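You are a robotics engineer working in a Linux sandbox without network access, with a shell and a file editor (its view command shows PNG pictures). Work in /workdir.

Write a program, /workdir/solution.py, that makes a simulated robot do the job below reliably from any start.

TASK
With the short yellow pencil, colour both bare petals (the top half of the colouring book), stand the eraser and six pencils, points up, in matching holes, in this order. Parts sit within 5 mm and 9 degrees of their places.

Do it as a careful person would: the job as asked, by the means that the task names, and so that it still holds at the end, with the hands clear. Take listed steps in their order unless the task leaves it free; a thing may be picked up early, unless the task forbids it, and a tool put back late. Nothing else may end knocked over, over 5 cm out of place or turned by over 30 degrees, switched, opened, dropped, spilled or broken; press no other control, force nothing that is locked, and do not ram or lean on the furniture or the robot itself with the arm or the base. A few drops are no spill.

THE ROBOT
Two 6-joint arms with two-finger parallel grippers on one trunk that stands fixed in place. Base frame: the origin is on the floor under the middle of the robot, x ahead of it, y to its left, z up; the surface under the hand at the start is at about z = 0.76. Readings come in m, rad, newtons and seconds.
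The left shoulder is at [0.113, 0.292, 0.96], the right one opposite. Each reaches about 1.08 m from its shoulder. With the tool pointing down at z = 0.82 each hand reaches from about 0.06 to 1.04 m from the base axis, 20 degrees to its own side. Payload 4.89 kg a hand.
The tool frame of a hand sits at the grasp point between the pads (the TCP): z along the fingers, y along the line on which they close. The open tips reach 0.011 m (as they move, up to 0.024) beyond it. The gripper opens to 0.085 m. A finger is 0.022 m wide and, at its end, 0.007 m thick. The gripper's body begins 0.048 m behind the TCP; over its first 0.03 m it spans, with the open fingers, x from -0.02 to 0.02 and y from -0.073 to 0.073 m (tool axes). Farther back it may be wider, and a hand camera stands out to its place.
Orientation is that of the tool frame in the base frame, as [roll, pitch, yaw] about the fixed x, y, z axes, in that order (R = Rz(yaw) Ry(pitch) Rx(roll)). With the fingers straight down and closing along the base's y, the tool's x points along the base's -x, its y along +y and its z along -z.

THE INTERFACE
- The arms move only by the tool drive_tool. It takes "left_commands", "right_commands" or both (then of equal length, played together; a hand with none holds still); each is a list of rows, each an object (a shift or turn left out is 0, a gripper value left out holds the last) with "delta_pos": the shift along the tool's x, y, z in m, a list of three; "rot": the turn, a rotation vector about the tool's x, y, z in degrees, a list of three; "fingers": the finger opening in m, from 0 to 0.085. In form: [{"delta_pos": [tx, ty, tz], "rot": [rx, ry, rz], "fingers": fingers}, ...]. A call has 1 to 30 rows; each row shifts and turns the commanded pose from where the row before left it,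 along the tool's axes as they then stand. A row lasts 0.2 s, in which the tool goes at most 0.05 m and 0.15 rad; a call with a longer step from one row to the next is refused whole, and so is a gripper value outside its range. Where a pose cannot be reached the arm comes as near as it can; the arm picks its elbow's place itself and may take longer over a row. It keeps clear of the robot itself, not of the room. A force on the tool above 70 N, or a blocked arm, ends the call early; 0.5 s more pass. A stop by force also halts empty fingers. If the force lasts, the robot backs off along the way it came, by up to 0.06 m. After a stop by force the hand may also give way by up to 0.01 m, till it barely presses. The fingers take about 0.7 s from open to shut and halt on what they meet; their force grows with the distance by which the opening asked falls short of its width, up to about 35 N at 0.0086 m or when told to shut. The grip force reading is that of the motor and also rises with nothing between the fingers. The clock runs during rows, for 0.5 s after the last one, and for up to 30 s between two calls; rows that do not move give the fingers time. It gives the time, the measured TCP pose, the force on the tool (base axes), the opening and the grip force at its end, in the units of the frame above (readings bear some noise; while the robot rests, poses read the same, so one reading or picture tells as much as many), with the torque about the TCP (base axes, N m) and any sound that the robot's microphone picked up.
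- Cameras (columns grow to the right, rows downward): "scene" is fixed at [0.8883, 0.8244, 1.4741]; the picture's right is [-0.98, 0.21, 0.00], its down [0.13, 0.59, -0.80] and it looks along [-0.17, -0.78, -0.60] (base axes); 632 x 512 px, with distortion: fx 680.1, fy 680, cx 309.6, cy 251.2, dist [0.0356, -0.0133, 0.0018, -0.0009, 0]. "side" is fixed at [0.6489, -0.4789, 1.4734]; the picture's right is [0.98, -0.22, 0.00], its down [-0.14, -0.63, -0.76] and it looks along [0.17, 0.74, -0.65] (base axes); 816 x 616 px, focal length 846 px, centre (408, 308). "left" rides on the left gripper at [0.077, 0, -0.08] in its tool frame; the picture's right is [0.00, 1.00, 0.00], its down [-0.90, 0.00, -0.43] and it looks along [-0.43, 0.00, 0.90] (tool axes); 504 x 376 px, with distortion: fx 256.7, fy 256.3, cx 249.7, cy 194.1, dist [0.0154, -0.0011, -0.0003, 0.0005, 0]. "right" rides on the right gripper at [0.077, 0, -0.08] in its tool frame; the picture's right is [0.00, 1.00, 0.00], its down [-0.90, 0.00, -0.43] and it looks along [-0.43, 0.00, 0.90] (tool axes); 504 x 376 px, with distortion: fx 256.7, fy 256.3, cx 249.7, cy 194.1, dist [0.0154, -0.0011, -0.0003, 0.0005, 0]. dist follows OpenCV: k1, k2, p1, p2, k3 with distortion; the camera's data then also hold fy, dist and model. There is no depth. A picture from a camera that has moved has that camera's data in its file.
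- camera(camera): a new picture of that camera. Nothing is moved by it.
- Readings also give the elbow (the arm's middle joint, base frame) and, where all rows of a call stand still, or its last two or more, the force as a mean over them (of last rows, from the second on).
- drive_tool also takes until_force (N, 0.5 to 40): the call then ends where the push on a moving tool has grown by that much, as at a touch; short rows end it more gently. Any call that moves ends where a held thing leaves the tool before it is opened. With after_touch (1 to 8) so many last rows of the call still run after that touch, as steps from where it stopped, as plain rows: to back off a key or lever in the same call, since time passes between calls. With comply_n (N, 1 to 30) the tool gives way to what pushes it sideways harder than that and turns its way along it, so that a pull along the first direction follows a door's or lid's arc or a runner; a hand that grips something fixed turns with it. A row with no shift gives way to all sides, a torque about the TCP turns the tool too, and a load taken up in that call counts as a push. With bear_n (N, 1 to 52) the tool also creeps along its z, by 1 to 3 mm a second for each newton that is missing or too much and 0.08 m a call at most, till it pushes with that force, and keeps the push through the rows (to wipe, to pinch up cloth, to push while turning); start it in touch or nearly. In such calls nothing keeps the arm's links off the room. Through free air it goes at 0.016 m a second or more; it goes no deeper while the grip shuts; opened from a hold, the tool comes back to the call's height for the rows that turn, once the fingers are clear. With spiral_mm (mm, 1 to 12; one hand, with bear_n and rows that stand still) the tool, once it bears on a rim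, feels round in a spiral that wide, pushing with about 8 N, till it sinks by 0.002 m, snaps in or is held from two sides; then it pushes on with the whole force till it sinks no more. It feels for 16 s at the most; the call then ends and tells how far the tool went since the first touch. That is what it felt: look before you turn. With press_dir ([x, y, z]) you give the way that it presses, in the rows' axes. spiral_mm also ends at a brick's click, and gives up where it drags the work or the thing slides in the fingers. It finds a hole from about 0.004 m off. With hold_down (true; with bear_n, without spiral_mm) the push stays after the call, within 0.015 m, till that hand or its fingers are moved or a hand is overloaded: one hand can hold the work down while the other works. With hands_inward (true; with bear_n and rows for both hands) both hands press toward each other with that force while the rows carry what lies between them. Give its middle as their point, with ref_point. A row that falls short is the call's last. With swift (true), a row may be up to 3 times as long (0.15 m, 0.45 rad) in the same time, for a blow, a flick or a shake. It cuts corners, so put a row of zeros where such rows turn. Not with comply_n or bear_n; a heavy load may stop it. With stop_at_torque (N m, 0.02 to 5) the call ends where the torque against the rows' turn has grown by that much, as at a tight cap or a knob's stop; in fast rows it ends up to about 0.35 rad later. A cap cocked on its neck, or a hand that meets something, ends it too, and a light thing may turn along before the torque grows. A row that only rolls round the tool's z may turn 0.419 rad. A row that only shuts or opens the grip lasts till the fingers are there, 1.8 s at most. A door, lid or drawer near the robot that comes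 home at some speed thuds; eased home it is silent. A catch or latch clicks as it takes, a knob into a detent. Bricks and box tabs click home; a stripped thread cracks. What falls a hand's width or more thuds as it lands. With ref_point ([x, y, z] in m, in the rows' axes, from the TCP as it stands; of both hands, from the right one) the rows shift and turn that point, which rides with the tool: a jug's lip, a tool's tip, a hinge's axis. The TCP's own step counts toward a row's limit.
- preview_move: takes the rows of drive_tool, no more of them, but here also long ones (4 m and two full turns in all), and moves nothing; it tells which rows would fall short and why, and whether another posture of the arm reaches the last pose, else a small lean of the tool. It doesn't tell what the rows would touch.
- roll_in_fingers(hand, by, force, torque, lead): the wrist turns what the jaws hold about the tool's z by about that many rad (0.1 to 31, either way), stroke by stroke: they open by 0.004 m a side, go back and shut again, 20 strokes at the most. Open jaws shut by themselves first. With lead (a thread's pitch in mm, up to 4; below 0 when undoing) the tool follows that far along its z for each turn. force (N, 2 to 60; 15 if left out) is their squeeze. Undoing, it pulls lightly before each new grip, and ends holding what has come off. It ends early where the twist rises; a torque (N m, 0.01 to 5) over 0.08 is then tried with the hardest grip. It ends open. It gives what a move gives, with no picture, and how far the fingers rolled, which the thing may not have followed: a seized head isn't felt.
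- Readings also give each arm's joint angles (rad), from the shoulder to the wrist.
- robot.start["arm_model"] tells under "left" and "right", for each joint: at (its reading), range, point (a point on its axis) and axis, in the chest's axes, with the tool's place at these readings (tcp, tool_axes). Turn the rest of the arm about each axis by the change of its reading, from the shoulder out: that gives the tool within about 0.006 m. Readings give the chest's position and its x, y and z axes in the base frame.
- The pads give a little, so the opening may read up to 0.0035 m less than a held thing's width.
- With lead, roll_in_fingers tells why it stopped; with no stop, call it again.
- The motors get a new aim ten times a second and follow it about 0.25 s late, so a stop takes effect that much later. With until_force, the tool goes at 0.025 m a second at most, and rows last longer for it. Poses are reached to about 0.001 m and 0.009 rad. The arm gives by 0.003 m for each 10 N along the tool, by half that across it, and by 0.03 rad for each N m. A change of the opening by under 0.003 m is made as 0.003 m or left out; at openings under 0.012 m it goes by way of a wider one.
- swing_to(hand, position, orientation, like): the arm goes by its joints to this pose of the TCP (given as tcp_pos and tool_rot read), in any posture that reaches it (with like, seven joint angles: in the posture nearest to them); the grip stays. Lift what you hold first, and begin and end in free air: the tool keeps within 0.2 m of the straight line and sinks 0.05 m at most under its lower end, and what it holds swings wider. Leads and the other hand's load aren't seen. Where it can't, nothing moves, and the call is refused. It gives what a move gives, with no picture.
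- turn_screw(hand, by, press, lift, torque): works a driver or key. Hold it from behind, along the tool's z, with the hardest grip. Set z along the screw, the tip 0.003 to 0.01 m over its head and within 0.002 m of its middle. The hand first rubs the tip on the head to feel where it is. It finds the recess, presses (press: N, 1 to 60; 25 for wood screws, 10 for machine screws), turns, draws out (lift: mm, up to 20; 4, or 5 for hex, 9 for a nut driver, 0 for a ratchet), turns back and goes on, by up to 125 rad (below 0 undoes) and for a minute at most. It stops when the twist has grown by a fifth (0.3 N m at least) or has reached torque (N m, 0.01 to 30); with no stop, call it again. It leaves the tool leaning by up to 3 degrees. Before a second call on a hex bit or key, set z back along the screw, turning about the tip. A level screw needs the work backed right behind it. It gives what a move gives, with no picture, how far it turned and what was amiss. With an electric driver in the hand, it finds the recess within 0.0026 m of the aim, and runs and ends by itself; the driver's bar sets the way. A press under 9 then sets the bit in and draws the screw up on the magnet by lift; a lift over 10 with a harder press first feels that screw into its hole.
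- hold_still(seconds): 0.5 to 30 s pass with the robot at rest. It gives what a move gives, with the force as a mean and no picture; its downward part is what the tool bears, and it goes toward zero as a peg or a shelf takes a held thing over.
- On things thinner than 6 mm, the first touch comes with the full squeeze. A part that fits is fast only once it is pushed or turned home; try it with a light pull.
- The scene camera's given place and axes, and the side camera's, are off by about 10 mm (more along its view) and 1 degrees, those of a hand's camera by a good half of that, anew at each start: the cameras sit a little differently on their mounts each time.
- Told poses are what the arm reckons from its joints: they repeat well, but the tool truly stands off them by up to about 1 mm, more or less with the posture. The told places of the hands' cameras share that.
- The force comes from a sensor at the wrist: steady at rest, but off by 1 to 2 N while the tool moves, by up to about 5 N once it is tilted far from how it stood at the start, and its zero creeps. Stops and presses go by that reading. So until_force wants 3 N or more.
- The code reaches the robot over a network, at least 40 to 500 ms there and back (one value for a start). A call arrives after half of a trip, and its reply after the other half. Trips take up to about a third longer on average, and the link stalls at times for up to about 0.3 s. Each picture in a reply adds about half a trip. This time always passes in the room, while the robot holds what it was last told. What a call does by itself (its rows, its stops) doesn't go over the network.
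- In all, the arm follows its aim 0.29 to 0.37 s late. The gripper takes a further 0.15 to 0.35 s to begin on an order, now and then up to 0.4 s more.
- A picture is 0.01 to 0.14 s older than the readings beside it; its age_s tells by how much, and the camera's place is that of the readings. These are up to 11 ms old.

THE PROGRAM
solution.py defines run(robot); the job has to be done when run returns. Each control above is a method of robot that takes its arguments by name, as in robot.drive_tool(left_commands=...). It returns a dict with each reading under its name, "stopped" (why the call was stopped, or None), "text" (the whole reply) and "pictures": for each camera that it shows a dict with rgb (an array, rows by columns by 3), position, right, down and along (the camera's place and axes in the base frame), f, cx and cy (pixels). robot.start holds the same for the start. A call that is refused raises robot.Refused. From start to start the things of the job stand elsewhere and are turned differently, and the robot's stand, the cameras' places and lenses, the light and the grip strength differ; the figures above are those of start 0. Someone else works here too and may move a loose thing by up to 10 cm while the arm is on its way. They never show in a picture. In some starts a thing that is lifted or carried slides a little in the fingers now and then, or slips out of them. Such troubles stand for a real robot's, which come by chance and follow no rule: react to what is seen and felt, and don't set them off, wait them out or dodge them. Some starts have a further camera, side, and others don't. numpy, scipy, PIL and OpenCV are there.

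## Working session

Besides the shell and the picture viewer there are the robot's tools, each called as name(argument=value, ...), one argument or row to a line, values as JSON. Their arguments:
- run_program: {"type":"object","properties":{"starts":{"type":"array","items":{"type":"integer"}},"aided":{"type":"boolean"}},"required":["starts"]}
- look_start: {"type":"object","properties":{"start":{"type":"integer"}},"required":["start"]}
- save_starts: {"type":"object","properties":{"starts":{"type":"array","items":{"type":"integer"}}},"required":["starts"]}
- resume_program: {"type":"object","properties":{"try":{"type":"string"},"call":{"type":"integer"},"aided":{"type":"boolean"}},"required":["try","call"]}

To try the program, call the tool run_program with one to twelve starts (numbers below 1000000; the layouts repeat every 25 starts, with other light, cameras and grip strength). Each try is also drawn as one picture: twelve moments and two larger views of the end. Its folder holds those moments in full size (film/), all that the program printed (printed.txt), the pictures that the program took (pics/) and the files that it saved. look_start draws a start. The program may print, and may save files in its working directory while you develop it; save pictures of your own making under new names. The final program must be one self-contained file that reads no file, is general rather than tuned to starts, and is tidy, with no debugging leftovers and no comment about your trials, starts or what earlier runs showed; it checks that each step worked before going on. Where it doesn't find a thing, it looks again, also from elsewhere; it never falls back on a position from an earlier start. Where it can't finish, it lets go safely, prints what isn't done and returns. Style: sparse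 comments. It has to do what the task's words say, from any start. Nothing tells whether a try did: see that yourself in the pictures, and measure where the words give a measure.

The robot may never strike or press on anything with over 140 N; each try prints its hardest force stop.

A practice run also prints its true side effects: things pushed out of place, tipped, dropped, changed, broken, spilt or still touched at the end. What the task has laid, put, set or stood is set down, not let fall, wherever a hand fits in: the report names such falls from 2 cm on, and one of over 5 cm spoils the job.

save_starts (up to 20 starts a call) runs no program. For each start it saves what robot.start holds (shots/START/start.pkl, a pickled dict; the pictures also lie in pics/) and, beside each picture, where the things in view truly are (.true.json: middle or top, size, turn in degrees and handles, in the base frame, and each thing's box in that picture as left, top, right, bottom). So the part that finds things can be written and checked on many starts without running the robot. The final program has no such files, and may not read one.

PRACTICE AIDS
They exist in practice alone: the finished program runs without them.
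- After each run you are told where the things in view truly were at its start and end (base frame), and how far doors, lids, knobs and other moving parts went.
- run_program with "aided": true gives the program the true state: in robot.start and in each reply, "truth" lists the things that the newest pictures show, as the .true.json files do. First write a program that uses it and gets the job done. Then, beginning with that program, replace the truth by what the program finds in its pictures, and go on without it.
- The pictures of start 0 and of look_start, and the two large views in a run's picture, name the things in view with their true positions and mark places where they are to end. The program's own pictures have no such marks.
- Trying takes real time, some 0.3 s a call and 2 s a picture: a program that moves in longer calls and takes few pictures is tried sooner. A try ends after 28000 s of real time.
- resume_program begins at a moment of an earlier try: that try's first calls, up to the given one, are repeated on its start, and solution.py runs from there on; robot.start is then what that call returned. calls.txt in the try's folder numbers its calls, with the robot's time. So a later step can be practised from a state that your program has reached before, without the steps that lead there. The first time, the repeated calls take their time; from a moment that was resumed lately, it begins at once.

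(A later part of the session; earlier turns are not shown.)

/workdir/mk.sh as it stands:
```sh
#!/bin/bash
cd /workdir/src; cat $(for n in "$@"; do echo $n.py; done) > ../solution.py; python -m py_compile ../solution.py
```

run_program(
  starts=[28,30,32,33,35,38,45,49],
  aided=true,
)

```text
start 28: the program ran to its end; ended at 1077 s after 579 calls; force stops 0; side effects: none; picture: runs/019_start28/film.png
truly, at the start (base frame, m): short yellow pencil middle [0.843, 0.011, 0.763], turned -93.0 degrees; top half of the colouring book middle [0.796, -0.181, 0.764], turned to -0.0 degrees (shut 0.0, open 178.0); white eraser middle [0.797, 0.11, 0.766], turned -120.0 degrees; short red pencil middle [0.706, 0.079, 0.763], turned 180.0 degrees; short green pencil middle [0.733, 0.007, 0.763], turned -148.0 degrees; short blue pencil middle [0.603, -0.097, 0.763], turned 151.0 degrees; short grey pencil middle [0.694, 0.114, 0.763], turned 0.0 degrees; worn orange pencil middle [0.548, 0.027, 0.763], turned -80.0 degrees; pencil tin lid middle [0.723, 0.24, 0.778], turned to -0.0 degrees (shut 0.0, open 112.0); blue pencil tin middle [0.725, 0.24, 0.768], turned -90.0 degrees; rubber stamp middle [0.71, 0.44, 0.798], turned -82.0 degrees; colouring book middle [0.794, -0.164, 0.761], turned -90.0 degrees; pearl hair pin middle [0.782, -0.311, 0.763], turned -90.0 degrees; red fabric rose middle [0.832, -0.339, 0.783], turned -90.0 degrees; pearl hair pin middle [0.693, -0.402, 0.763], turned -20.0 degrees; white rose arrangement middle [0.877, -0.101, 0.807], turned -90.0 degrees
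truly, at the end (base frame, m): short yellow pencil middle [0.912, 0.096, 0.814], turned -5.0 degrees; top half of the colouring book middle [0.796, -0.181, 0.764], turned to -0.0 degrees (shut 0.0, open 178.0); white eraser middle [0.52, 0.239, 0.771], turned 51.0 degrees; short red pencil middle [0.912, 0.076, 0.814], turned 81.0 degrees; short green pencil middle [0.912, 0.056, 0.814], turned 89.0 degrees; short blue pencil middle [0.912, 0.036, 0.814], turned 91.0 degrees; short grey pencil middle [0.912, 0.017, 0.814], turned 90.0 degrees; worn orange pencil middle [0.912, -0.003, 0.808], turned 117.0 degrees; sharpener switch middle [0.742, -0.522, 0.87], slid to 0.0 (shut 0.0, open 0.016); electric pencil sharpener middle [0.715, -0.53, 0.812], turned -90.0 degrees; shavings drawer middle [0.697, -0.53, 0.784], slid to 0.0 (shut 0.0, open 0.042); rubber stamp middle [0.71, 0.44, 0.798], turned -82.0 degrees; pearl hair pin middle [0.693, -0.402, 0.763], turned -20.0 degrees
truly, parts that move: top half of the colouring book turns from 0 (shut) to 178 (open) degrees: -0 at the start, -0 to -0 on the way, -0 at the end; pencil tin lid turns from 0 (shut) to 112 (open) degrees: -0 at the start, -0 to -0 on the way, -0 at the end; sharpener switch slides from 0 (shut) to 16 (open) mm: 0 at the start, 0 to 0 on the way, 0 at the end; shavings drawer slides from 0 (shut) to 42 (open) mm: 0 at the start, 0 to 0 on the way, 0 at the end; ink pad lid turns from 0 (shut) to 112 (open) degrees: -0 at the start, -0 to -0 on the way, -0 at the end
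t322 PRINT stow: the arm fell short
t324 PRINT rise: the arm fell short
t350 PRINT stow: missed the eraser
t373 PRINT stow: missed the eraser
t396 PRINT stow: missed the eraser
t418 PRINT stow: missed the eraser
t440 PRINT stow: missed the eraser
t461 PRINT stow: missed the eraser
t482 PRINT stow: missed the eraser
t1024 PRINT stow: missed the eraser
t1045 PRINT stow: missed the eraser
t1069 PRINT stow: the eraser does not keep its place
t1077 PRINT Not done: standing the eraser

start 30: the program ran to its end; ended at 1258 s after 680 calls; force stops 0; side effects: none; picture: runs/019_start30/film.png
truly, at the start (base frame, m): short yellow pencil middle [0.675, -0.051, 0.763], turned -75.0 degrees; top half of the colouring book middle [0.846, -0.081, 0.764], turned to -0.0 degrees (shut 0.0, open 178.0); white eraser middle [0.67, 0.105, 0.766], turned -95.0 degrees; short red pencil middle [0.75, 0.121, 0.763], turned -7.0 degrees; short green pencil middle [0.869, 0.103, 0.763], turned 150.0 degrees; short blue pencil middle [0.787, 0.186, 0.763], turned -173.0 degrees; short grey pencil middle [0.678, 0.2, 0.763], turned 152.0 degrees; worn orange pencil middle [0.749, 0.071, 0.763], turned 6.0 degrees; pencil tin lid middle [0.773, 0.34, 0.778], turned to -0.0 degrees (shut 0.0, open 112.0); blue pencil tin middle [0.775, 0.34, 0.768], turned -90.0 degrees; pearl hair pin middle [0.743, -0.302, 0.763], turned -20.0 degrees; pearl hair pin middle [0.832, -0.211, 0.763], turned -90.0 degrees; colouring book middle [0.844, -0.064, 0.761], turned -90.0 degrees; rubber stamp middle [0.76, 0.54, 0.798], turned -82.0 degrees; red fabric rose middle [0.882, -0.239, 0.783], turned -90.0 degrees; white fabric blossom middle [0.842, -0.281, 0.769],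 turned -90.0 degrees
truly, at the end (base frame, m): short yellow pencil middle [0.962, 0.195, 0.814], turned 115.0 degrees; top half of the colouring book middle [0.846, -0.081, 0.764], turned to -0.0 degrees (shut 0.0, open 178.0); white eraser middle [0.56, 0.159, 0.771], turned 12.0 degrees; short red pencil middle [0.961, 0.176, 0.814], turned 74.0 degrees; short green pencil middle [0.962, 0.156, 0.814], turned 88.0 degrees; short blue pencil middle [0.962, 0.135, 0.814], turned 96.0 degrees; short grey pencil middle [0.961, 0.116, 0.814], turned 84.0 degrees; worn orange pencil middle [0.556, 0.175, 0.763], turned -3.0 degrees; rubber stamp middle [0.76, 0.54, 0.798], turned -82.0 degrees; shavings drawer middle [0.747, -0.43, 0.784], slid to 0.0 (shut 0.0, open 0.042); electric pencil sharpener middle [0.765, -0.43, 0.812], turned -90.0 degrees; sharpener switch middle [0.792, -0.422, 0.87], slid to 0.0 (shut 0.0, open 0.016); pearl hair pin middle [0.743, -0.302, 0.763], turned -20.0 degrees; pencil tin lid middle [0.773, 0.34, 0.778], turned to -0.0 degrees (shut 0.0, open 112.0)
truly, parts that move: top half of the colouring book turns from 0 (shut) to 178 (open) degrees: -0 at the start, -0 to -0 on the way, -0 at the end; pencil tin lid turns from 0 (shut) to 112 (open) degrees: -0 at the start, -0 to -0 on the way, -0 at the end; sharpener switch slides from 0 (shut) to 16 (open) mm: 0 at the start, 0 to 0 on the way, 0 at the end; shavings drawer slides from 0 (shut) to 42 (open) mm: 0 at the start, 0 to 0 on the way, 0 at the end; ink pad lid turns from 0 (shut) to 112 (open) degrees: -0 at the start, -0 to -0 on the way, -0 at the end
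t147 PRINT colour: the yellow pencil slipped from the fingers
t441 PRINT stow: the arm fell short
t442 PRINT rise: the arm fell short
t468 PRINT stow: missed the eraser
t491 PRINT stow: missed the eraser
t515 PRINT stow: missed the eraser
t537 PRINT stow: missed the eraser
t560 PRINT stow: missed the eraser
t583 PRINT stow: missed the eraser
t607 PRINT stow: missed the eraser
t644 PRINT stow: no room beside the orange pencil
t659 PRINT stow: no room beside the orange pencil
t698 PRINT stow: no room beside the orange pencil
t710 PRINT stow: no room beside the orange pencil
t722 PRINT stow: no room beside the orange pencil
t734 PRINT stow: no room beside the orange pencil
t771 PRINT stow: no room beside the orange pencil
t783 PRINT stow: no room beside the orange pencil
t1190 PRINT stow: no room beside the eraser
t1203 PRINT stow: no room beside the eraser
t1216 PRINT stow: no room beside the eraser
t1227 PRINT stow: no room beside the orange pencil
t1238 PRINT stow: no room beside the orange pencil
t1249 PRINT stow: no room beside the orange pencil
t1258 PRINT Not done: standing the eraser, standing the orange pencil

start 32: the program ran to its end; ended at 1020 s after 478 calls; force stops 0; side effects: none; picture: runs/019_start32/film.png
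truly, at the start (base frame, m): short yellow pencil middle [0.738, 0.028, 0.768], turned -40.0 degrees; top half of the colouring book middle [0.746, -0.031, 0.764], turned to -0.0 degrees (shut 0.0, open 178.0); white eraser middle [0.806, 0.197, 0.766], turned 99.0 degrees; short red pencil middle [0.744, 0.16, 0.763], turned -82.0 degrees; short green pencil middle [0.67, 0.17, 0.763], turned -8.0 degrees; short blue pencil middle [0.573, 0.233, 0.763], turned -68.0 degrees; short grey pencil middle [0.671, 0.226, 0.763], turned 8.0 degrees; worn orange pencil middle [0.577, 0.127, 0.763], turned 120.0 degrees; sharpener switch middle [0.692, -0.372, 0.87], slid to 0.0 (shut 0.0, open 0.016); pencil tin lid middle [0.673, 0.39, 0.778], turned to -0.0 degrees (shut 0.0, open 112.0); pearl hair pin middle [0.732, -0.161, 0.763], turned -90.0 degrees; pearl hair pin middle [0.643, -0.252, 0.763], turned -20.0 degrees; blue pencil tin middle [0.675, 0.39, 0.768], turned -90.0 degrees; red fabric rose middle [0.782, -0.189, 0.783], turned -90.0 degrees; white fabric blossom middle [0.742, -0.231, 0.769], turned -90.0 degrees; electric pencil sharpener middle [0.665, -0.38, 0.812], turned -90.0 degrees
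truly, at the end (base frame, m): short yellow pencil middle [0.862, 0.247, 0.814], turned 55.0 degrees; top half of the colouring book middle [0.746, -0.031, 0.764], turned to -0.0 degrees (shut 0.0, open 178.0); white eraser middle [0.862, 0.123, 0.801], turned -82.0 degrees; short red pencil middle [0.862, 0.226, 0.814], turned 95.0 degrees; short green pencil middle [0.862, 0.206, 0.814], turned 78.0 degrees; short blue pencil middle [0.862, 0.186, 0.814], turned 81.0 degrees; short grey pencil middle [0.862, 0.166, 0.814], turned 78.0 degrees; worn orange pencil middle [0.862, 0.146, 0.808], turned 151.0 degrees; rubber stamp middle [0.66, 0.59, 0.798], turned -82.0 degrees; sharpener switch middle [0.692, -0.372, 0.87], slid to 0.0 (shut 0.0, open 0.016); electric pencil sharpener middle [0.665, -0.38, 0.812], turned -90.0 degrees; shavings drawer middle [0.647, -0.38, 0.784], slid to 0.0 (shut 0.0, open 0.042); pencil tin lid middle [0.673, 0.39, 0.778], turned to -0.0 degrees (shut 0.0, open 112.0); blue pencil tin middle [0.675, 0.39, 0.768], turned -90.0 degrees; plywood plaque middle [0.66, -0.695, 0.762], turned -84.0 degrees; pearl hair pin middle [0.643, -0.252, 0.763], turned -20.0 degrees
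truly, parts that move: top half of the colouring book turns from 0 (shut) to 178 (open) degrees: -0 at the start, -0 to -0 on the way, -0 at the end; sharpener switch slides from 0 (shut) to 16 (open) mm: 0 at the start, 0 to 0 on the way, 0 at the end; pencil tin lid turns from 0 (shut) to 112 (open) degrees: -0 at the start, -0 to -0 on the way, -0 at the end; shavings drawer slides from 0 (shut) to 42 (open) mm: 0 at the start, 0 to 0 on the way, 0 at the end; ink pad lid turns from 0 (shut) to 112 (open) degrees: -0 at the start, -0 to -0 on the way, -0 at the end
t408 PRINT stow: no room beside the eraser
t1020 PRINT Done.

start 33: the program ran to its end; ended at 1008 s after 427 calls; force stops 0; side effects: none; picture: runs/019_start33/film.png
truly, at the start (base frame, m): short yellow pencil middle [0.749, -0.178, 0.768], turned 50.0 degrees; top half of the colouring book middle [0.846, -0.231, 0.764], turned to -0.0 degrees (shut 0.0, open 178.0); white eraser middle [0.823, -0.05, 0.766], turned -152.0 degrees; short red pencil middle [0.685, -0.233, 0.763], turned -55.0 degrees; short green pencil middle [0.69, -0.156, 0.765], turned 25.0 degrees; short blue pencil middle [0.642, 0.021, 0.763], turned 79.0 degrees; short grey pencil middle [0.689, -0.053, 0.763], turned -14.0 degrees; worn orange pencil middle [0.865, 0.02, 0.763], turned 159.0 degrees; pencil tin lid middle [0.773, 0.19, 0.778], turned to -0.0 degrees (shut 0.0, open 112.0); blue pencil tin middle [0.775, 0.19, 0.768], turned -90.0 degrees; rubber stamp middle [0.76, 0.39, 0.798], turned -82.0 degrees; pearl hair pin middle [0.743, -0.452, 0.763], turned -20.0 degrees
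truly, at the end (base frame, m): short yellow pencil middle [0.962, 0.045, 0.814], turned -65.0 degrees; top half of the colouring book middle [0.846, -0.231, 0.764], turned to -0.0 degrees (shut 0.0, open 178.0); white eraser middle [0.962, -0.076, 0.801], turned -84.0 degrees; short red pencil middle [0.962, 0.025, 0.814], turned 56.0 degrees; short green pencil middle [0.962, 0.005, 0.814], turned 74.0 degrees; short blue pencil middle [0.963, -0.014, 0.814], turned 76.0 degrees; short grey pencil middle [0.962, -0.034, 0.814], turned 91.0 degrees; worn orange pencil middle [0.962, -0.053, 0.808], turned 152.0 degrees; sharpener switch middle [0.792, -0.572, 0.87], slid to 0.0 (shut 0.0, open 0.016); shavings drawer middle [0.747, -0.58, 0.784], slid to 0.0 (shut 0.0, open 0.042); electric pencil sharpener middle [0.765, -0.58, 0.812], turned -90.0 degrees; pearl hair pin middle [0.743, -0.452, 0.763], turned -20.0 degrees; rubber stamp middle [0.76, 0.39, 0.798], turned -82.0 degrees
truly, parts that move: top half of the colouring book turns from 0 (shut) to 178 (open) degrees: -0 at the start, -0 to -0 on the way, -0 at the end; pencil tin lid turns from 0 (shut) to 112 (open) degrees: -0 at the start, -0 to -0 on the way, -0 at the end; sharpener switch slides from 0 (shut) to 16 (open) mm: 0 at the start, 0 to 0 on the way, 0 at the end; shavings drawer slides from 0 (shut) to 42 (open) mm: 0 at the start, 0 to 0 on the way, 0 at the end; ink pad lid turns from 0 (shut) to 112 (open) degrees: -0 at the start, -0 to -0 on the way, -0 at the end
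t1008 PRINT Done.

start 35: the program ran to its end; ended at 1144 s after 498 calls; force stops 0; side effects: none; picture: runs/019_start35/film.png
truly, at the start (base frame, m): short yellow pencil middle [0.863, 0.083, 0.763], turned -5.0 degrees; top half of the colouring book middle [0.846, -0.181, 0.764], turned to -0.0 degrees (shut 0.0, open 178.0); white eraser middle [0.675, -0.13, 0.766], turned 102.0 degrees; short red pencil middle [0.778, 0.042, 0.763], turned 5.0 degrees; short green pencil middle [0.868, 0.005, 0.763], turned -7.0 degrees; short blue pencil middle [0.685, 0.069, 0.763], turned -117.0 degrees; short grey pencil middle [0.788, 0.11, 0.763], turned 4.0 degrees; worn orange pencil middle [0.88, -0.033, 0.763], turned -170.0 degrees; sharpener switch middle [0.792, -0.522, 0.87], slid to 0.0 (shut 0.0, open 0.016); pearl hair pin middle [0.743, -0.402, 0.763], turned -20.0 degrees; pearl hair pin middle [0.832, -0.311, 0.763], turned -90.0 degrees; electric pencil sharpener middle [0.765, -0.53, 0.812], turned -90.0 degrees; white fabric blossom middle [0.842, -0.381, 0.769], turned -90.0 degrees; red fabric rose middle [0.882, -0.339, 0.783], turned -90.0 degrees; shavings drawer middle [0.747, -0.53, 0.784], slid to 0.0 (shut 0.0, open 0.042); colouring book middle [0.844, -0.164, 0.761], turned -90.0 degrees
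truly, at the end (base frame, m): short yellow pencil middle [0.962, 0.095, 0.814], turned -5.0 degrees; top half of the colouring book middle [0.847, -0.18, 0.764], turned to -0.0 degrees (shut 0.0, open 178.0); white eraser middle [0.962, -0.029, 0.801], turned -84.0 degrees; short red pencil middle [0.961, 0.076, 0.814], turned -7.0 degrees; short green pencil middle [0.961, 0.055, 0.814], turned 17.0 degrees; short blue pencil middle [0.961, 0.035, 0.814], turned 88.0 degrees; short grey pencil middle [0.961, 0.015, 0.814], turned 82.0 degrees; worn orange pencil middle [0.962, -0.005, 0.808], turned -133.0 degrees; shavings drawer middle [0.747, -0.53, 0.784], slid to 0.0 (shut 0.0, open 0.042); sharpener switch middle [0.792, -0.522, 0.87], slid to 0.0 (shut 0.0, open 0.016); electric pencil sharpener middle [0.765, -0.53, 0.812], turned -90.0 degrees; rubber stamp middle [0.76, 0.44, 0.798], turned -82.0 degrees; pearl hair pin middle [0.743, -0.402, 0.763], turned -20.0 degrees
truly, parts that move: top half of the colouring book turns from 0 (shut) to 178 (open) degrees: -0 at the start, -0 to -0 on the way, -0 at the end; sharpener switch slides from 0 (shut) to 16 (open) mm: 0 at the start, 0 to 0 on the way, 0 at the end; shavings drawer slides from 0 (shut) to 42 (open) mm: 0 at the start, 0 to 0 on the way, 0 at the end; pencil tin lid turns from 0 (shut) to 112 (open) degrees: -0 at the start, -0 to -0 on the way, -0 at the end; ink pad lid turns from 0 (shut) to 112 (open) degrees: -0 at the start, -0 to -0 on the way, -0 at the end
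t889 PRINT stow: the red pencil slipped from the fingers
t944 PRINT stow: the red pencil slipped from the fingers
t1144 PRINT Done.

start 38: the program ran to its end; ended at 946 s after 458 calls; force stops 0; side effects: none; picture: runs/019_start38/film.png
truly, at the start (base frame, m): short yellow pencil middle [0.716, -0.175, 0.768], turned 24.0 degrees; top half of the colouring book middle [0.746, -0.231, 0.764], turned to -0.0 degrees (shut 0.0, open 178.0); white eraser middle [0.559, -0.081, 0.766], turned -29.0 degrees; short red pencil middle [0.631, -0.028, 0.763], turned 98.0 degrees; short green pencil middle [0.578, 0.03, 0.763], turned 64.0 degrees; short blue pencil middle [0.579, -0.179, 0.763], turned -79.0 degrees; short grey pencil middle [0.744, -0.013, 0.763], turned -98.0 degrees; worn orange pencil middle [0.708, 0.068, 0.763], turned -23.0 degrees; pencil tin lid middle [0.673, 0.19, 0.778], turned to -0.0 degrees (shut 0.0, open 112.0); blue pencil tin middle [0.675, 0.19, 0.768], turned -90.0 degrees; sharpener switch middle [0.692, -0.572, 0.87], slid to 0.0 (shut 0.0, open 0.016); red fabric rose middle [0.782, -0.389, 0.783], turned -90.0 degrees; pearl hair pin middle [0.732, -0.361, 0.763], turned -90.0 degrees; white fabric blossom middle [0.742, -0.431, 0.769], turned -90.0 degrees; electric pencil sharpener middle [0.665, -0.58, 0.812], turned -90.0 degrees; pearl hair pin middle [0.643, -0.452, 0.763], turned -20.0 degrees
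truly, at the end (base frame, m): short yellow pencil middle [0.862, 0.045, 0.814], turned -125.0 degrees; top half of the colouring book middle [0.746, -0.23, 0.764], turned to -0.0 degrees (shut 0.0, open 178.0); white eraser middle [0.863, -0.077, 0.801], turned -61.0 degrees; short red pencil middle [0.863, 0.026, 0.814], turned 96.0 degrees; short green pencil middle [0.862, 0.006, 0.814], turned 66.0 degrees; short blue pencil middle [0.863, -0.014, 0.814], turned 66.0 degrees; short grey pencil middle [0.862, -0.034, 0.814], turned 61.0 degrees; worn orange pencil middle [0.863, -0.054, 0.808], turned 142.0 degrees; sharpener switch middle [0.692, -0.572, 0.87], slid to 0.0 (shut 0.0, open 0.016); electric pencil sharpener middle [0.665, -0.58, 0.812], turned -90.0 degrees; shavings drawer middle [0.647, -0.58, 0.784], slid to 0.0 (shut 0.0, open 0.042); pearl hair pin middle [0.643, -0.452, 0.763], turned -20.0 degrees; pearl hair pin middle [0.732, -0.361, 0.763], turned -90.0 degrees; white fabric blossom middle [0.742, -0.431, 0.769], turned -90.0 degrees; red fabric rose middle [0.782, -0.389, 0.783], turned -90.0 degrees
truly, parts that move: top half of the colouring book turns from 0 (shut) to 178 (open) degrees: -0 at the start, -0 to -0 on the way, -0 at the end; pencil tin lid turns from 0 (shut) to 112 (open) degrees: -0 at the start, -0 to -0 on the way, -0 at the end; sharpener switch slides from 0 (shut) to 16 (open) mm: 0 at the start, 0 to 0 on the way, 0 at the end; shavings drawer slides from 0 (shut) to 42 (open) mm: 0 at the start, 0 to 0 on the way, 0 at the end; ink pad lid turns from 0 (shut) to 112 (open) degrees: -0 at the start, -0 to -0 on the way, -0 at the end
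t946 PRINT Done.

start 45: the program ran to its end; ended at 971 s after 445 calls; force stops 0; side effects: none; picture: runs/019_start45/film.png
truly, at the start (base frame, m): short yellow pencil middle [0.665, -0.166, 0.763], turned 75.0 degrees; top half of the colouring book middle [0.796, -0.181, 0.764], turned to -0.0 degrees (shut 0.0, open 178.0); white eraser middle [0.814, 0.048, 0.766], turned -64.0 degrees; short red pencil middle [0.679, 0.064, 0.763], turned 2.0 degrees; short green pencil middle [0.724, -0.005, 0.763], turned 10.0 degrees; short blue pencil middle [0.59, 0.046, 0.763], turned -58.0 degrees; short grey pencil middle [0.728, 0.115, 0.763], turned 167.0 degrees; worn orange pencil middle [0.822, -0.035, 0.763], turned 161.0 degrees; pencil tin lid middle [0.723, 0.24, 0.778], turned to -0.0 degrees (shut 0.0, open 112.0); blue pencil tin middle [0.725, 0.24, 0.768], turned -90.0 degrees; rubber stamp middle [0.71, 0.44, 0.798], turned -82.0 degrees; sharpener switch middle [0.742, -0.522, 0.87], slid to 0.0 (shut 0.0, open 0.016); pearl hair pin middle [0.782, -0.311, 0.763], turned -90.0 degrees; pearl hair pin middle [0.693, -0.402, 0.763], turned -20.0 degrees; red fabric rose middle [0.832, -0.339, 0.783], turned -90.0 degrees; white fabric blossom middle [0.792, -0.381, 0.769], turned -90.0 degrees
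truly, at the end (base frame, m): short yellow pencil middle [0.912, 0.097, 0.814], turned 115.0 degrees; top half of the colouring book middle [0.797, -0.181, 0.764], turned to -0.0 degrees (shut 0.0, open 178.0); white eraser middle [0.912, -0.027, 0.801], turned -97.0 degrees; short red pencil middle [0.911, 0.076, 0.814], turned 24.0 degrees; short green pencil middle [0.911, 0.056, 0.814], turned 105.0 degrees; short blue pencil middle [0.912, 0.036, 0.814], turned 94.0 degrees; short grey pencil middle [0.911, 0.016, 0.814], turned 80.0 degrees; worn orange pencil middle [0.912, -0.004, 0.808], turned -143.0 degrees; sharpener switch middle [0.742, -0.522, 0.87], slid to 0.0 (shut 0.0, open 0.016); electric pencil sharpener middle [0.715, -0.53, 0.812], turned -90.0 degrees; shavings drawer middle [0.697, -0.53, 0.784], slid to 0.0 (shut 0.0, open 0.042); rubber stamp middle [0.71, 0.44, 0.798], turned -82.0 degrees; pearl hair pin middle [0.693, -0.402, 0.763], turned -20.0 degrees
truly, parts that move: top half of the colouring book turns from 0 (shut) to 178 (open) degrees: -0 at the start, -0 to -0 on the way, -0 at the end; pencil tin lid turns from 0 (shut) to 112 (open) degrees: -0 at the start, -0 to -0 on the way, -0 at the end; sharpener switch slides from 0 (shut) to 16 (open) mm: 0 at the start, 0 to 0 on the way, 0 at the end; shavings drawer slides from 0 (shut) to 42 (open) mm: 0 at the start, 0 to 0 on the way, 0 at the end; ink pad lid turns from 0 (shut) to 112 (open) degrees: -0 at the start, -0 to -0 on the way, -0 at the end
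t605 PRINT stow: missed the blue pencil
t971 PRINT Done.

start 49: the program ran to its end; ended at 970 s after 470 calls; force stops 0; side effects: none; picture: runs/019_start49/film.png
truly, at the start (base frame, m): short yellow pencil middle [0.721, 0.03, 0.763], turned 14.0 degrees; top half of the colouring book middle [0.796, -0.131, 0.764], turned to -0.0 degrees (shut 0.0, open 178.0); white eraser middle [0.836, 0.057, 0.766], turned -90.0 degrees; short red pencil middle [0.669, 0.132, 0.763], turned -28.0 degrees; short green pencil middle [0.607, 0.035, 0.763], turned 78.0 degrees; short blue pencil middle [0.812, 0.221, 0.763], turned 89.0 degrees; short grey pencil middle [0.637, 0.177, 0.763], turned 2.0 degrees; worn orange pencil middle [0.746, 0.124, 0.763], turned 76.0 degrees; pencil tin lid middle [0.723, 0.29, 0.778], turned to -0.0 degrees (shut 0.0, open 112.0); blue pencil tin middle [0.725, 0.29, 0.768], turned -90.0 degrees; rubber stamp middle [0.71, 0.49, 0.798], turned -82.0 degrees; pencil shaving middle [0.876, 0.216, 0.767], turned 120.0 degrees; pencil shaving middle [0.885, 0.234, 0.767], turned 50.0 degrees; white dish middle [0.89, 0.22, 0.774], turned -90.0 degrees; pencil shaving middle [0.895, 0.206, 0.767], turned -90.0 degrees; pencil shaving middle [0.904, 0.225, 0.767], turned -20.0 degrees
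truly, at the end (base frame, m): short yellow pencil middle [0.912, 0.146, 0.814], turned -172.0 degrees; top half of the colouring book middle [0.796, -0.131, 0.764], turned to -0.0 degrees (shut 0.0, open 178.0); white eraser middle [0.913, 0.023, 0.801], turned -67.0 degrees; short red pencil middle [0.912, 0.127, 0.814], turned 86.0 degrees; short green pencil middle [0.912, 0.107, 0.814], turned 105.0 degrees; short blue pencil middle [0.912, 0.086, 0.814], turned 67.0 degrees; short grey pencil middle [0.912, 0.067, 0.814], turned 48.0 degrees; worn orange pencil middle [0.912, 0.047, 0.808], turned 140.0 degrees; sharpener switch middle [0.742, -0.472, 0.87], slid to 0.0 (shut 0.0, open 0.016); electric pencil sharpener middle [0.715, -0.48, 0.812], turned -90.0 degrees; shavings drawer middle [0.697, -0.48, 0.784], slid to 0.0 (shut 0.0, open 0.042); rubber stamp middle [0.71, 0.49, 0.798], turned -82.0 degrees; pearl hair pin middle [0.693, -0.352, 0.763], turned -20.0 degrees; pencil tin lid middle [0.723, 0.29, 0.778], turned to -0.0 degrees (shut 0.0, open 112.0); blue pencil tin middle [0.725, 0.29, 0.768], turned -90.0 degrees
truly, parts that move: top half of the colouring book turns from 0 (shut) to 178 (open) degrees: -0 at the start, -0 to -0 on the way, -0 at the end; pencil tin lid turns from 0 (shut) to 112 (open) degrees: -0 at the start, -0 to -0 on the way, -0 at the end; sharpener switch slides from 0 (shut) to 16 (open) mm: 0 at the start, 0 to 0 on the way, 0 at the end; shavings drawer slides from 0 (shut) to 42 (open) mm: 0 at the start, 0 to 0 on the way, 0 at the end; ink pad lid turns from 0 (shut) to 112 (open) degrees: -0 at the start, -0 to -0 on the way, -0 at the end
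t363 PRINT stow: missed the eraser
t970 PRINT Done.
```

```bash
cd /workdir && ls && wc -l src/*.py && cat tr.sh mkd.sh && ./tr.sh 019_start28 285 356 200
```

```text
__pycache__
cal0.txt
dev.py
ed.py
ed1.py
mk.sh
mkd.sh
paint.py
pics
probes.py
runs
shots
solution.py
src
start0
t1.py
t10.py
t11.py
t12.py
t13.py
t14.py
t15.py
t16.py
t17.py
t18.py
t2.py
t3.py
t4.py
t5.py
t6.py
t7.py
t8.py
t9.py
tr.sh
v
    78 src/a_head.py
   205 src/b_view.py
   191 src/c_arm.py
    64 src/d_petal.py
    61 src/e10.py
    37 src/e11.py
    13 src/e12.py
    28 src/e2.py
    20 src/e3.py
    18 src/e4.py
    37 src/e5.py
    71 src/e6.py
    37 src/e7.py
    46 src/e8.py
    61 src/e9.py
   134 src/e_find.py
    43 src/explib.py
   124 src/f_holder.py
   108 src/g_desk.py
   111 src/h_colour.py
   507 src/i_job.py
    61 src/keep_e10.py
    20 src/xlib.py
    71 src/z_debug.py
  2146 total
#!/bin/bash
awk -v a=$2 -v b=$3 '{t=substr($1,2)+0} t>=a&&t<=b' runs/$1/trace.txt | grep -v " F \[" | sed -E 's/ +/ /g; s/# # //; s/\[ /[/g; s/ \]/]/g' | cut -c1-${4:-150}
#!/bin/bash
cd /workdir; ./mk.sh a_head b_view c_arm e_find f_holder g_desk d_petal h_colour i_job "$@"
t288 lower left 0.0400 -> True at [0.5263 0.1665 0.7842] F[-1.4 0.8 2.7] w0.0360
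t290 grip left 0 -> 0.0211 at [0.5265 0.1667 0.7852] F[-1.8 0.5 1.7] w0.0211
t295 TRUE [0.502, 0.161, 0.835] yaw -48.0 tilt 90 [0.804, 0.866] view 43
t295 silhouette sleeve [0.5022 0.161 0.8003] [0.0036 -0.0002 1.] 0.0120 -> (0.5670,0.0036) 
t301 lower left 0.0250 -> True at [0.4842 0.156 0.8138] F[1.8 -0.4 0.3] w0.0209 butt [0.5025 0.1609 0.7561]
t302 grip left 0.0390 -> 0.0392 at [0.4842 0.156 0.8138] F[2.1 -0.5 0.2] w0.0392
t309 TRUE [0.502, 0.161, 0.791] yaw -78.0 tilt 90 [0.76, 0.822] view 44
t309 silhouette sleeve [0.5025 0.1609 0.759] [0. 0. 1.] -> (1.7426,-0.0124) 
t311 grip left 0 -> 0.0104 at [0.4991 0.1691 0.8259] F[-2.2 0.6 -1.4] w0.0104
t311 > insert sleeve
t316 TRUE [0.911, -0.027, 0.865] yaw -107.0 tilt 90 [0.834, 0.896] view 45
t316 track -> True (array([0.9114, 0.0324, 0.7982, 1.5611]), np.float64(0.75), array([0.9, 1. , 1. , 1. , 1. , 1.], dtype=float32))
t316 silhouette sleeve [0.9108 -0.0272 0.8326] [0.0001 0.0005 1.] 0.0230 -> (1.5086,0.0020) 
t320 lower left 0.0450 -> True at [0.902 -0.0272 0.8625] F[1.4 0. 0.7] w0.0104 butt [0.9106 -0.0272 0.7956] PROBE [-0.1 0.2 -2.7]
t322 PRINT stow: the arm fell short
t324 PRINT rise: the arm fell short
t324 choose_stage sleeve -> [0.5032 0.1611 0.76] 
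t324 choose_stage sleeve -> [0.5032 0.1611 0.76] 
t324 > lay left ([0.5032 0.1611 0.766],0.2563,1.0000)
t331 lower left 0.0350 -> True at [0.5386 0.171 0.7842] F[-2.1 0.9 1.7] w0.0104 butt [0.4738 0.1543 0.7753]
t332 lower left 0.0114 -> True at [0.5388 0.171 0.7842] F[-1.8 0.3 1.9] w0.0104 butt [0.474 0.1543 0.7755]
t334 grip left 0.0360 -> 0.0364 at [0.5388 0.171 0.7842] F[-1.7 0.4 1.6] w0.0364
t335 choose_stage sleeve -> [0.5032 0.1611 0.76] 
t335 > upend sleeve 0.2563
t335 > pick left sleeve . 0.8500
t335 best_grasp left sleeve -> G(0.018,0,-45) 
t338 TRUE [0.506, 0.162, 0.771] yaw 14.0 tilt 90 [0.76, 0.783] view 46
t338 spot sleeve -> True ([0.5009 0.1619 0.766],0.1294,0.7242)
t338 spot sleeve -> True ([0.5012 0.1598 0.766],0.2592,0.7320)
t342 lower left 0.0359 -> False at [0.5272 0.1676 0.8131] F[-1.6 1.2 1.8] w0.0360
t347 lower left 0.0400 -> True at [0.5278 0.1677 0.7842] F[-1.1 0.9 2.3] w0.0360
t349 grip left 0 -> 0.0112 at [0.5278 0.1675 0.785] F[-1.3 0.7 1.2] w0.0112
t350 grip left 0.0360 -> 0.0360 at [0.5278 0.1675 0.785] F[-1.5 0.7 1.3] w0.0360
t350 PRINT stow: missed the eraser
t354 spot sleeve -> True ([0.5104 0.1599 0.766],0.2604,0.8969)
t354 spot sleeve -> True ([0.5107 0.1598 0.766],0.2734,0.8945)
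t354 choose_stage sleeve -> [0.5032 0.1611 0.76] 
t354 > upend sleeve 0.2563
t354 > pick left sleeve . 0.8500
t354 best_grasp left sleeve -> G(0.018,0,-45) 
```

```bash
cd /workdir && cat src/a_head.py src/c_arm.py src/g_desk.py
```

```text
"""Colour the two bare petals, then stand the eraser and the six pencils in the holder."""
from collections import namedtuple

import cv2
import numpy as np
from scipy import ndimage
from scipy.optimize import least_squares, linear_sum_assignment
from scipy.spatial.transform import Rotation

UP = np.array([0.0, 0.0, 1.0])
HANDS = ("left", "right")
TABLE = 0.76


class Trouble(Exception):
    """A step did not work out."""


class Slipped(Trouble):
    """A thing is gone from the fingers."""

    def __init__(self, kind, place):
        super().__init__(f"the {kind.name} slipped from the fingers")
        self.kind, self.place = kind, place


def unit(v):
    v = np.asarray(v, float)
    return v / np.maximum(np.linalg.norm(v, axis=-1, keepdims=True), 1e-12)


def turn(vector):
    return Rotation.from_rotvec(vector).as_matrix()


def heading(angle):
    return np.array([np.cos(angle), np.sin(angle), 0.0])


def bearing(v):
    return np.arctan2(v[1], v[0])


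def wrap(angle):
    return (angle + np.pi) % (2 * np.pi) - np.pi


def attitude(yaw, tilt=0.0, roll=0.0):
    """Tool axes: the fingers lean from straight down by tilt towards yaw, the camera trails."""
    return turn(UP * yaw) @ turn([0, -tilt, 0]) @ np.diag([-1.0, 1.0, -1.0]) @ turn(UP * roll)


def tool_pose(reading, hand):
    axes = Rotation.from_euler("xyz", reading[hand + "_tool_rot"]).as_matrix()
    return np.array(reading[hand + "_tcp_pos"], float), axes


def finger_reach(opening):
    """How far the finger tips stand beyond the TCP."""
    return float(np.interp(opening, [0, 0.02, 0.04, 0.06, 0.085], [0.0245, 0.0243, 0.0228, 0.0193, 0.011]))


def lattice(low, high, pitch=1.0):
    """Points that fill a box."""
    spans = [np.linspace(a, b, min(2 + int((b - a) / pitch), 12)) for a, b in zip(low, high)]
    return np.stack(np.meshgrid(*spans), -1).reshape(-1, 3)


def finger_parts(opening, pitch=1.0):
    """Point sets in the tool frame whose hulls cover both fingers and their links."""
    half, tip = opening / 2, finger_reach(opening)
    knuckle = lattice([-0.016, half, tip - 0.05], [0.016, half + 0.028, tip - 0.045], pitch)
    root = knuckle * [1.25, 0.07 / (half + 0.028), 0] + [0, 0, -0.055]
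    parts = [lattice([-0.011, half, tip - 0.04], [0.011, half + 0.007, tip], pitch),
             lattice([-0.008, half, tip - 0.04], [0.008, half + 0.014, tip - 0.003], pitch),
             lattice([-0.015, half, tip - 0.055], [0.015, half + 0.028, tip - 0.04], pitch),
             np.vstack([knuckle + t * (root - knuckle) for t in np.linspace(0, 1, 4)])]
    return [part * [1, side, 1] for part in parts for side in (1, -1)]


# ---------------------------------------------------------------- arms

UPPER_ARM, FOREARM, WRIST_OFFSET, WRIST_LINK, HAND_LENGTH = 0.425, 0.392, 0.1334, 0.1, 0.242
WIDE = 0.085
CRUISE = TABLE + 0.14


def lean_and_spin(axes):
    """Split tool axes into a turn about a level axis and a yaw."""
    sine = np.cross(-UP, axes[:, 2])
    lean = unit(sine) * np.arctan2(np.linalg.norm(sine), -axes[2, 2])
    return lean, bearing(-(turn(-lean) @ axes)[:, 0])


def angle_between(axes, other):
    return float(np.linalg.norm(Rotation.from_matrix(axes.T @ other).as_rotvec()))


class Arm:
    """One arm with its gripper and camera; keeps track of the pose that it was told."""

    def __init__(self, robot, hand):
        self.robot, self.hand, self.reading = robot, hand, robot.start
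        model = robot.start["arm_model"][hand]
        self.side = 1 if hand == "left" else -1
        self.base = np.add(robot.start["chest position"], model["point"][0])
        self.limits = np.delete(model["range"], 2, 0)
        self.mount = Mount(robot.start, hand)
        self.place, self.axes = self.pose()
        self.load = self.page = None

    def pose(self):
        return tool_pose(self.reading, self.hand)

    def width(self):
        return self.reading[self.hand + "_width"]

    def force(self):
        return np.array(self.reading[self.hand + "_contact_force"], float)

    def joints(self, place, axes):
        """Joint angles for a pose, elbow up; None where the arm is too short."""
        wrist = place - HAND_LENGTH * axes[:, 2] - self.base
        swing = bearing(wrist) + self.side * np.arcsin(min(WRIST_OFFSET / np.hypot(*wrist[:2]), 1))
        ahead, across = heading(swing), heading(swing + np.pi / 2)
        link = unit(np.cross(axes[:, 2], across))
        out, up = (wrist - WRIST_LINK * link) @ ahead, wrist[2] - WRIST_LINK * link[2]
        cosine = (out ** 2 + up ** 2 - UPPER_ARM ** 2 - FOREARM ** 2) / (2 * UPPER_ARM * FOREARM)
        if abs(cosine) > 1:
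            return None
        elbow = np.arccos(cosine)
        shoulder = np.arctan2(out, up) - np.arctan2(FOREARM * np.sin(elbow), UPPER_ARM + FOREARM * cosine)
        pitch = shoulder + elbow - np.arctan2(-link[2], link @ ahead)
        bend = np.arccos(-self.side * axes[:, 2] @ across)
        roll = np.arctan2(-axes[:, 1] @ link, -axes[:, 0] @ link)
        return np.array([-self.side * swing, shoulder, elbow, pitch, bend, self.side * roll])

    def reaches(self, place, axes, slack=1.0):
        """Whether the pose lies well inside the joints' ranges."""
        joints = self.joints(place, axes)
        low = self.limits[:, 0] + slack * np.array([0.1, 0.1, 0.25, 0.1, 0.1, 0.08])
        high = self.limits[:, 1] - slack * np.array([0.1, 0.1, 0.15, 0.1, 0.1, 0.08])
        return joints is not None and bool(np.all((joints > low) & (joints < high)))

    def gets_down_to(self, place, axes, slack=1.0):
        return self.reaches(place, axes, slack) and self.reaches(np.r_[place[:2], CRUISE], axes, slack)

    def way(self, start, goal, step=0.045):
        """Poses along a straight line, turning the way round that the last joint allows."""
        ends = [self.joints(*start), self.joints(*goal)]
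        if ends[0] is None or ends[1] is None:
            raise Trouble("out of reach")
        (lean0, spin0), (lean1, spin1) = lean_and_spin(start[1]), lean_and_spin(goal[1])
        rough = self.side * (ends[1] - ends[0]) @ [-1, 0, 0, 0, 0, 1]
        spin = rough + wrap(spin1 - spin0 - rough)
        count = max(np.linalg.norm(goal[0] - start[0]) / step, (np.linalg.norm(lean1 - lean0) + abs(spin)) / 0.145)
        count = max(int(np.ceil(count - 1e-6)), 1)
        return [(start[0] + t * (goal[0] - start[0]), turn(lean0 + t * (lean1 - lean0)) @ attitude(spin0 + t * spin))
                for t in np.arange(1, count + 1) / count]

    def send(self, rows, **options):
        self.reading = self.robot.drive_tool(**{self.hand + "_commands": rows}, **options)
        stopped = self.reading["stopped"] or ""
        if "now the measured" in stopped:
            self.place, self.axes = self.pose()
        if self.load and ("left the tool" in stopped or self.width() < 0.0045):
            kind, self.load = self.load.kind, None
            self.place, self.axes = self.pose()
            raise Slipped(kind, self.place)
        return stopped

    def follow(self, poses, opening=None, **options):
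        """Drive through the poses; True if a touch that was asked for ended the move."""
        for first in range(0, len(poses), 30):
            rows, start = [], (self.place, self.axes)
            for place, axes in poses[first:first + 30]:
                rows.append({"delta_pos": (self.axes.T @ (place - self.place)).tolist(),
                             "rot": Rotation.from_matrix(self.axes.T @ axes).as_rotvec(degrees=True).tolist()})
                self.place, self.axes = place, axes
            if opening and not self.load:
                rows[0]["fingers"] = float(opening)
            stopped = self.send(rows, **options)
            place, axes = self.pose()
            if "on the row's line" in stopped and angle_between(start[1], self.axes) < 1e-3:
                line = unit(self.place - start[0])
                self.place = start[0] + line * ((place - start[0]) @ line)
                return True
            if stopped or np.linalg.norm(place - self.place) > 0.006 or angle_between(axes, self.axes) > 0.04:
                self.place, self.axes = place, axes
                raise Trouble(stopped or "the arm fell short")
            self.place = place + np.clip(self.place - place, -0.0013, 0.0013)
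            drift = Rotation.from_matrix(self.axes @ axes.T).as_rotvec()
            self.axes = turn(np.clip(drift, -0.005, 0.005)) @ axes
        return False

    def move(self, *goals, opening=None, step=0.045, **options):
        """Go in straight lines through the goals, each a place and axes."""
        poses = [(self.place, self.axes)]
        for place, axes in goals:
            poses += self.way(poses[-1], (np.asarray(place, float), axes), step)
        return self.follow(poses[1:], opening, **options)

    def shift(self, offset, **options):
        return self.move((self.place + offset, self.axes), **options)

    def clear_height(self, axes):
        """The TCP's height at which the hand and its load pass over the things on the desk."""
        return CRUISE + (max(-(axes @ self.load.butt)[2] - 0.025, 0) if self.load else 0)

    def rise(self):
        height = self.clear_height(self.axes)
        if self.place[2] < height - 0.005:
            self.move((np.r_[self.place[:2], height], self.axes))

    def travel(self, place, axes, opening=None):
        """Rise, cross over and come down to the pose."""
        self.rise()
        height = self.clear_height(axes)
        above = [(np.r_[place[:2], height], axes)] if place[2] < height else []
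        self.move(*above, (place, axes), opening=opening)

    def park(self):
        self.travel(np.array([0.43, self.side * 0.53, 1.0]), attitude(0))

    def lower(self, distance, force=3.5, step=0.0015):
        """Go straight down till something is touched; False if nothing was."""
        return self.shift(-UP * distance, step=step, until_force=force)

    def bear_down(self, force):
        """Press straight down and keep pressing."""
        self.send([{}] * 5, bear_n=force, hold_down=True, press_dir=(self.axes.T @ -UP).tolist())
        self.place, self.axes = self.pose()

    def ease_off(self):
        for _ in range(2):
            self.send([{"delta_pos": (self.axes.T @ UP * 0.01).tolist()}] * 2)
        self.place, self.axes = self.pose()

    def grip(self, opening):
        self.send([{"fingers": float(opening)}])
        return self.width()

    def release(self, opening):
        self.load = None
        self.grip(opening)

    def carried(self, point):
        """Where a point of the tool frame is now."""
        place, axes = self.pose()
        return place + axes @ point

    def look(self):
        picture = self.robot.camera(camera=self.hand)["pictures"][self.hand]
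        return View(picture, self.mount, self.width())

    def outward(self, point):
        return bearing(np.asarray(point) - self.base)

    def look_at(self, target, distance, yaw=0.0, tilt=0.0, roll=0.0):
        """Take a picture of a point, leaning further out where the reach needs it."""
        eye, camera = self.mount.pose()
        for extra in np.arange(0, 0.7, 0.07):
            axes = attitude(yaw, tilt + extra, roll)
            place = target - axes @ (eye + camera[:, 2] * distance)
            place[2] = max(place[2], CRUISE - 0.01)
            if self.reaches(place, axes):
                self.travel(place, axes, WIDE)
                return self.look()
        return None


# ---------------------------------------------------------------- the desk

def largest_patch(mask):
    labels, count = ndimage.label(mask)
    return labels == 1 + np.bincount(labels.ravel())[1:].argmax() if count else mask


def cover_patch(colours, seen, step):
    """Mask of the book's magenta cover; empty where too little of it shows."""
    patch = np.uint8((blur(likeness(colours, "cover"), 0.002 / step) > 0.4) & seen)
    patch = largest_patch(cv2.morphologyEx(patch, cv2.MORPH_CLOSE, disc(0.006 / step)) > 0)
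    return patch & (patch.sum() * step ** 2 > 0.006)


def agreement(views, points):
    """How well the views agree on sharp details, if these lay at the points."""
    total = energy = count = 0
    for view in views:
        colours, seen = view.sample(points, 0.8)
        level, seen = np.log(colours + 10), cv2.erode(np.uint8(seen), disc(2))
        detail = (level - blur(level, 1.5)) * seen[..., None]
        detail /= np.sqrt(blur((detail ** 2).sum(-1), 2) + 0.02 ** 2)[..., None]
        total, energy, count = total + detail, energy + (detail ** 2).sum(-1), count + np.float32(seen)
    return blur(((total ** 2).sum(-1) - energy) / np.maximum(count * (count - 1), 12), 1.5)


def within(points, place, yaw, length, width):
    """Which points lie in an oblong."""
    offsets = points - place
    return (abs(offsets @ heading(yaw)) < length / 2) & (abs(offsets @ heading(yaw + np.pi / 2)) < width / 2)


class Desk:
    """A rough map of heights and bare stretches, with the places of the loose things."""

    SIZE = (0.72, 0.9)

    def __init__(self, views, middle, page):
        self.chart = chart = Chart([*middle[:2], TABLE], self.SIZE, 0.002)
        self.page, self.lying = page, {}
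        levels = np.arange(0, 0.1, 0.004)
        scores = np.array([agreement(views, chart.points + UP * level) for level in levels])
        sure = cv2.morphologyEx(np.uint8(scores.max(0) > 0.25), cv2.MORPH_OPEN, disc(1))
        self.relief = ndimage.median_filter(np.float32(levels[scores.argmax(0)] * sure), 3)
        raised = cv2.morphologyEx(np.uint8(self.relief > 0.014), cv2.MORPH_CLOSE, disc(6))
        self.lids = cv2.dilate(cv2.morphologyEx(raised, cv2.MORPH_OPEN, disc(12)), disc(1))

        colours, count = mosaic(views, chart)
        _, saturation, value = hue_saturation_value(blur(colours, 1))
        clutter = (scores[:5].max(0) > 0.15) | (saturation > 0.2) | (value < 50) | (count < 2)
        self.clutter = cv2.morphologyEx(np.uint8(clutter), cv2.MORPH_OPEN, disc(1)) > 0

        cover = cv2.morphologyEx(np.uint8(cover_patch(colours, count > 0, chart.step)), cv2.MORPH_OPEN, disc(2))
        if not cover.any():
            raise Trouble("the book is not in sight")
        corners = cv2.boxPoints(cv2.minAreaRect(cv2.findNonZero(cover)))
        self.book = cv2.fillConvexPoly(np.zeros(chart.shape, np.uint8), np.int32(np.round(corners)), 1)

    def floor(self, place):
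        """The height of what a thing at this place lies on."""
        return TABLE + (self.page - TABLE) * float(self.chart.read(self.book, place)[0])

    def covered(self, points, apart_from=None, margin=0.0):
        """The heights of the loose things over the points."""
        heights = np.zeros(points.shape[:-1], np.float32)
        for kind, thing in self.lying.items():
            if kind is not apart_from:
                under = within(points, thing.place, thing.yaw, kind.length + 2 * margin, kind.width + 2 * margin)
                heights[under] = thing.place[2] + kind.thickness / 2 - TABLE
        return heights

    def spot(self, kind, colours, seen, chart, least=0.35):
        """Find a loose thing, passing over the other things and the pictures on lids; True if it is there."""
        free = (self.chart.read(self.lids, chart.points) == 0) & (self.covered(chart.points, kind, 0.002) == 0)
        thing = find(kind, colours, seen & free, chart)
        if thing.score < least:
            return False
        place = np.r_[thing.place[:2], self.floor(thing.place) + kind.thickness / 2]
        self.lying[kind] = thing._replace(place=place)
        self.relief[(self.covered(self.chart.points, None, 0.01) > 0) & (self.relief < 0.017)] = 0
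        return True

    def build(self, place, yaw, size, top):
        """Enter a block in the map of heights."""
        under = within(self.chart.points, place, yaw, *size)
        self.relief[under] = np.maximum(self.relief[under], top - TABLE)

    def obstacles(self, apart_from):
        """Maps of the heights that a hand must clear, each widened further."""
        heights = np.max([self.relief * (self.relief > 0.01), self.book * np.float32(self.page - TABLE),
                          self.covered(self.chart.points, apart_from)], 0)
        return [cv2.dilate(heights, disc(radius)) for radius in (0, 1, 2, 4, 8)]

    def crowding(self, obstacles, points):
        """How deep the points reach into the obstacles or near them."""
        depths = [(self.chart.read(heights, points) + TABLE - np.maximum(points[:, 2], TABLE)).max()
                  for heights in obstacles]
        return float(np.clip(np.array(depths) / 0.006, 0, 1) @ [4, 3, 2, 1, 0.5])

    def bare_spots(self, near, apart_from=None):
        """Places with bare desk round them, the roomy and near ones first."""
        taken = self.clutter | (self.covered(self.chart.points, apart_from, 0.005) > 0)
        room = depth_inside(~taken)[::8, ::8].ravel() * self.chart.step
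        places = self.chart.points[::8, ::8].reshape(-1, 3)
        merit = np.minimum(room, 0.09) - 0.1 * np.linalg.norm(places - near, axis=1)
        return [places[k] for k in np.argsort(-merit) if room[k] > 0.05]
```

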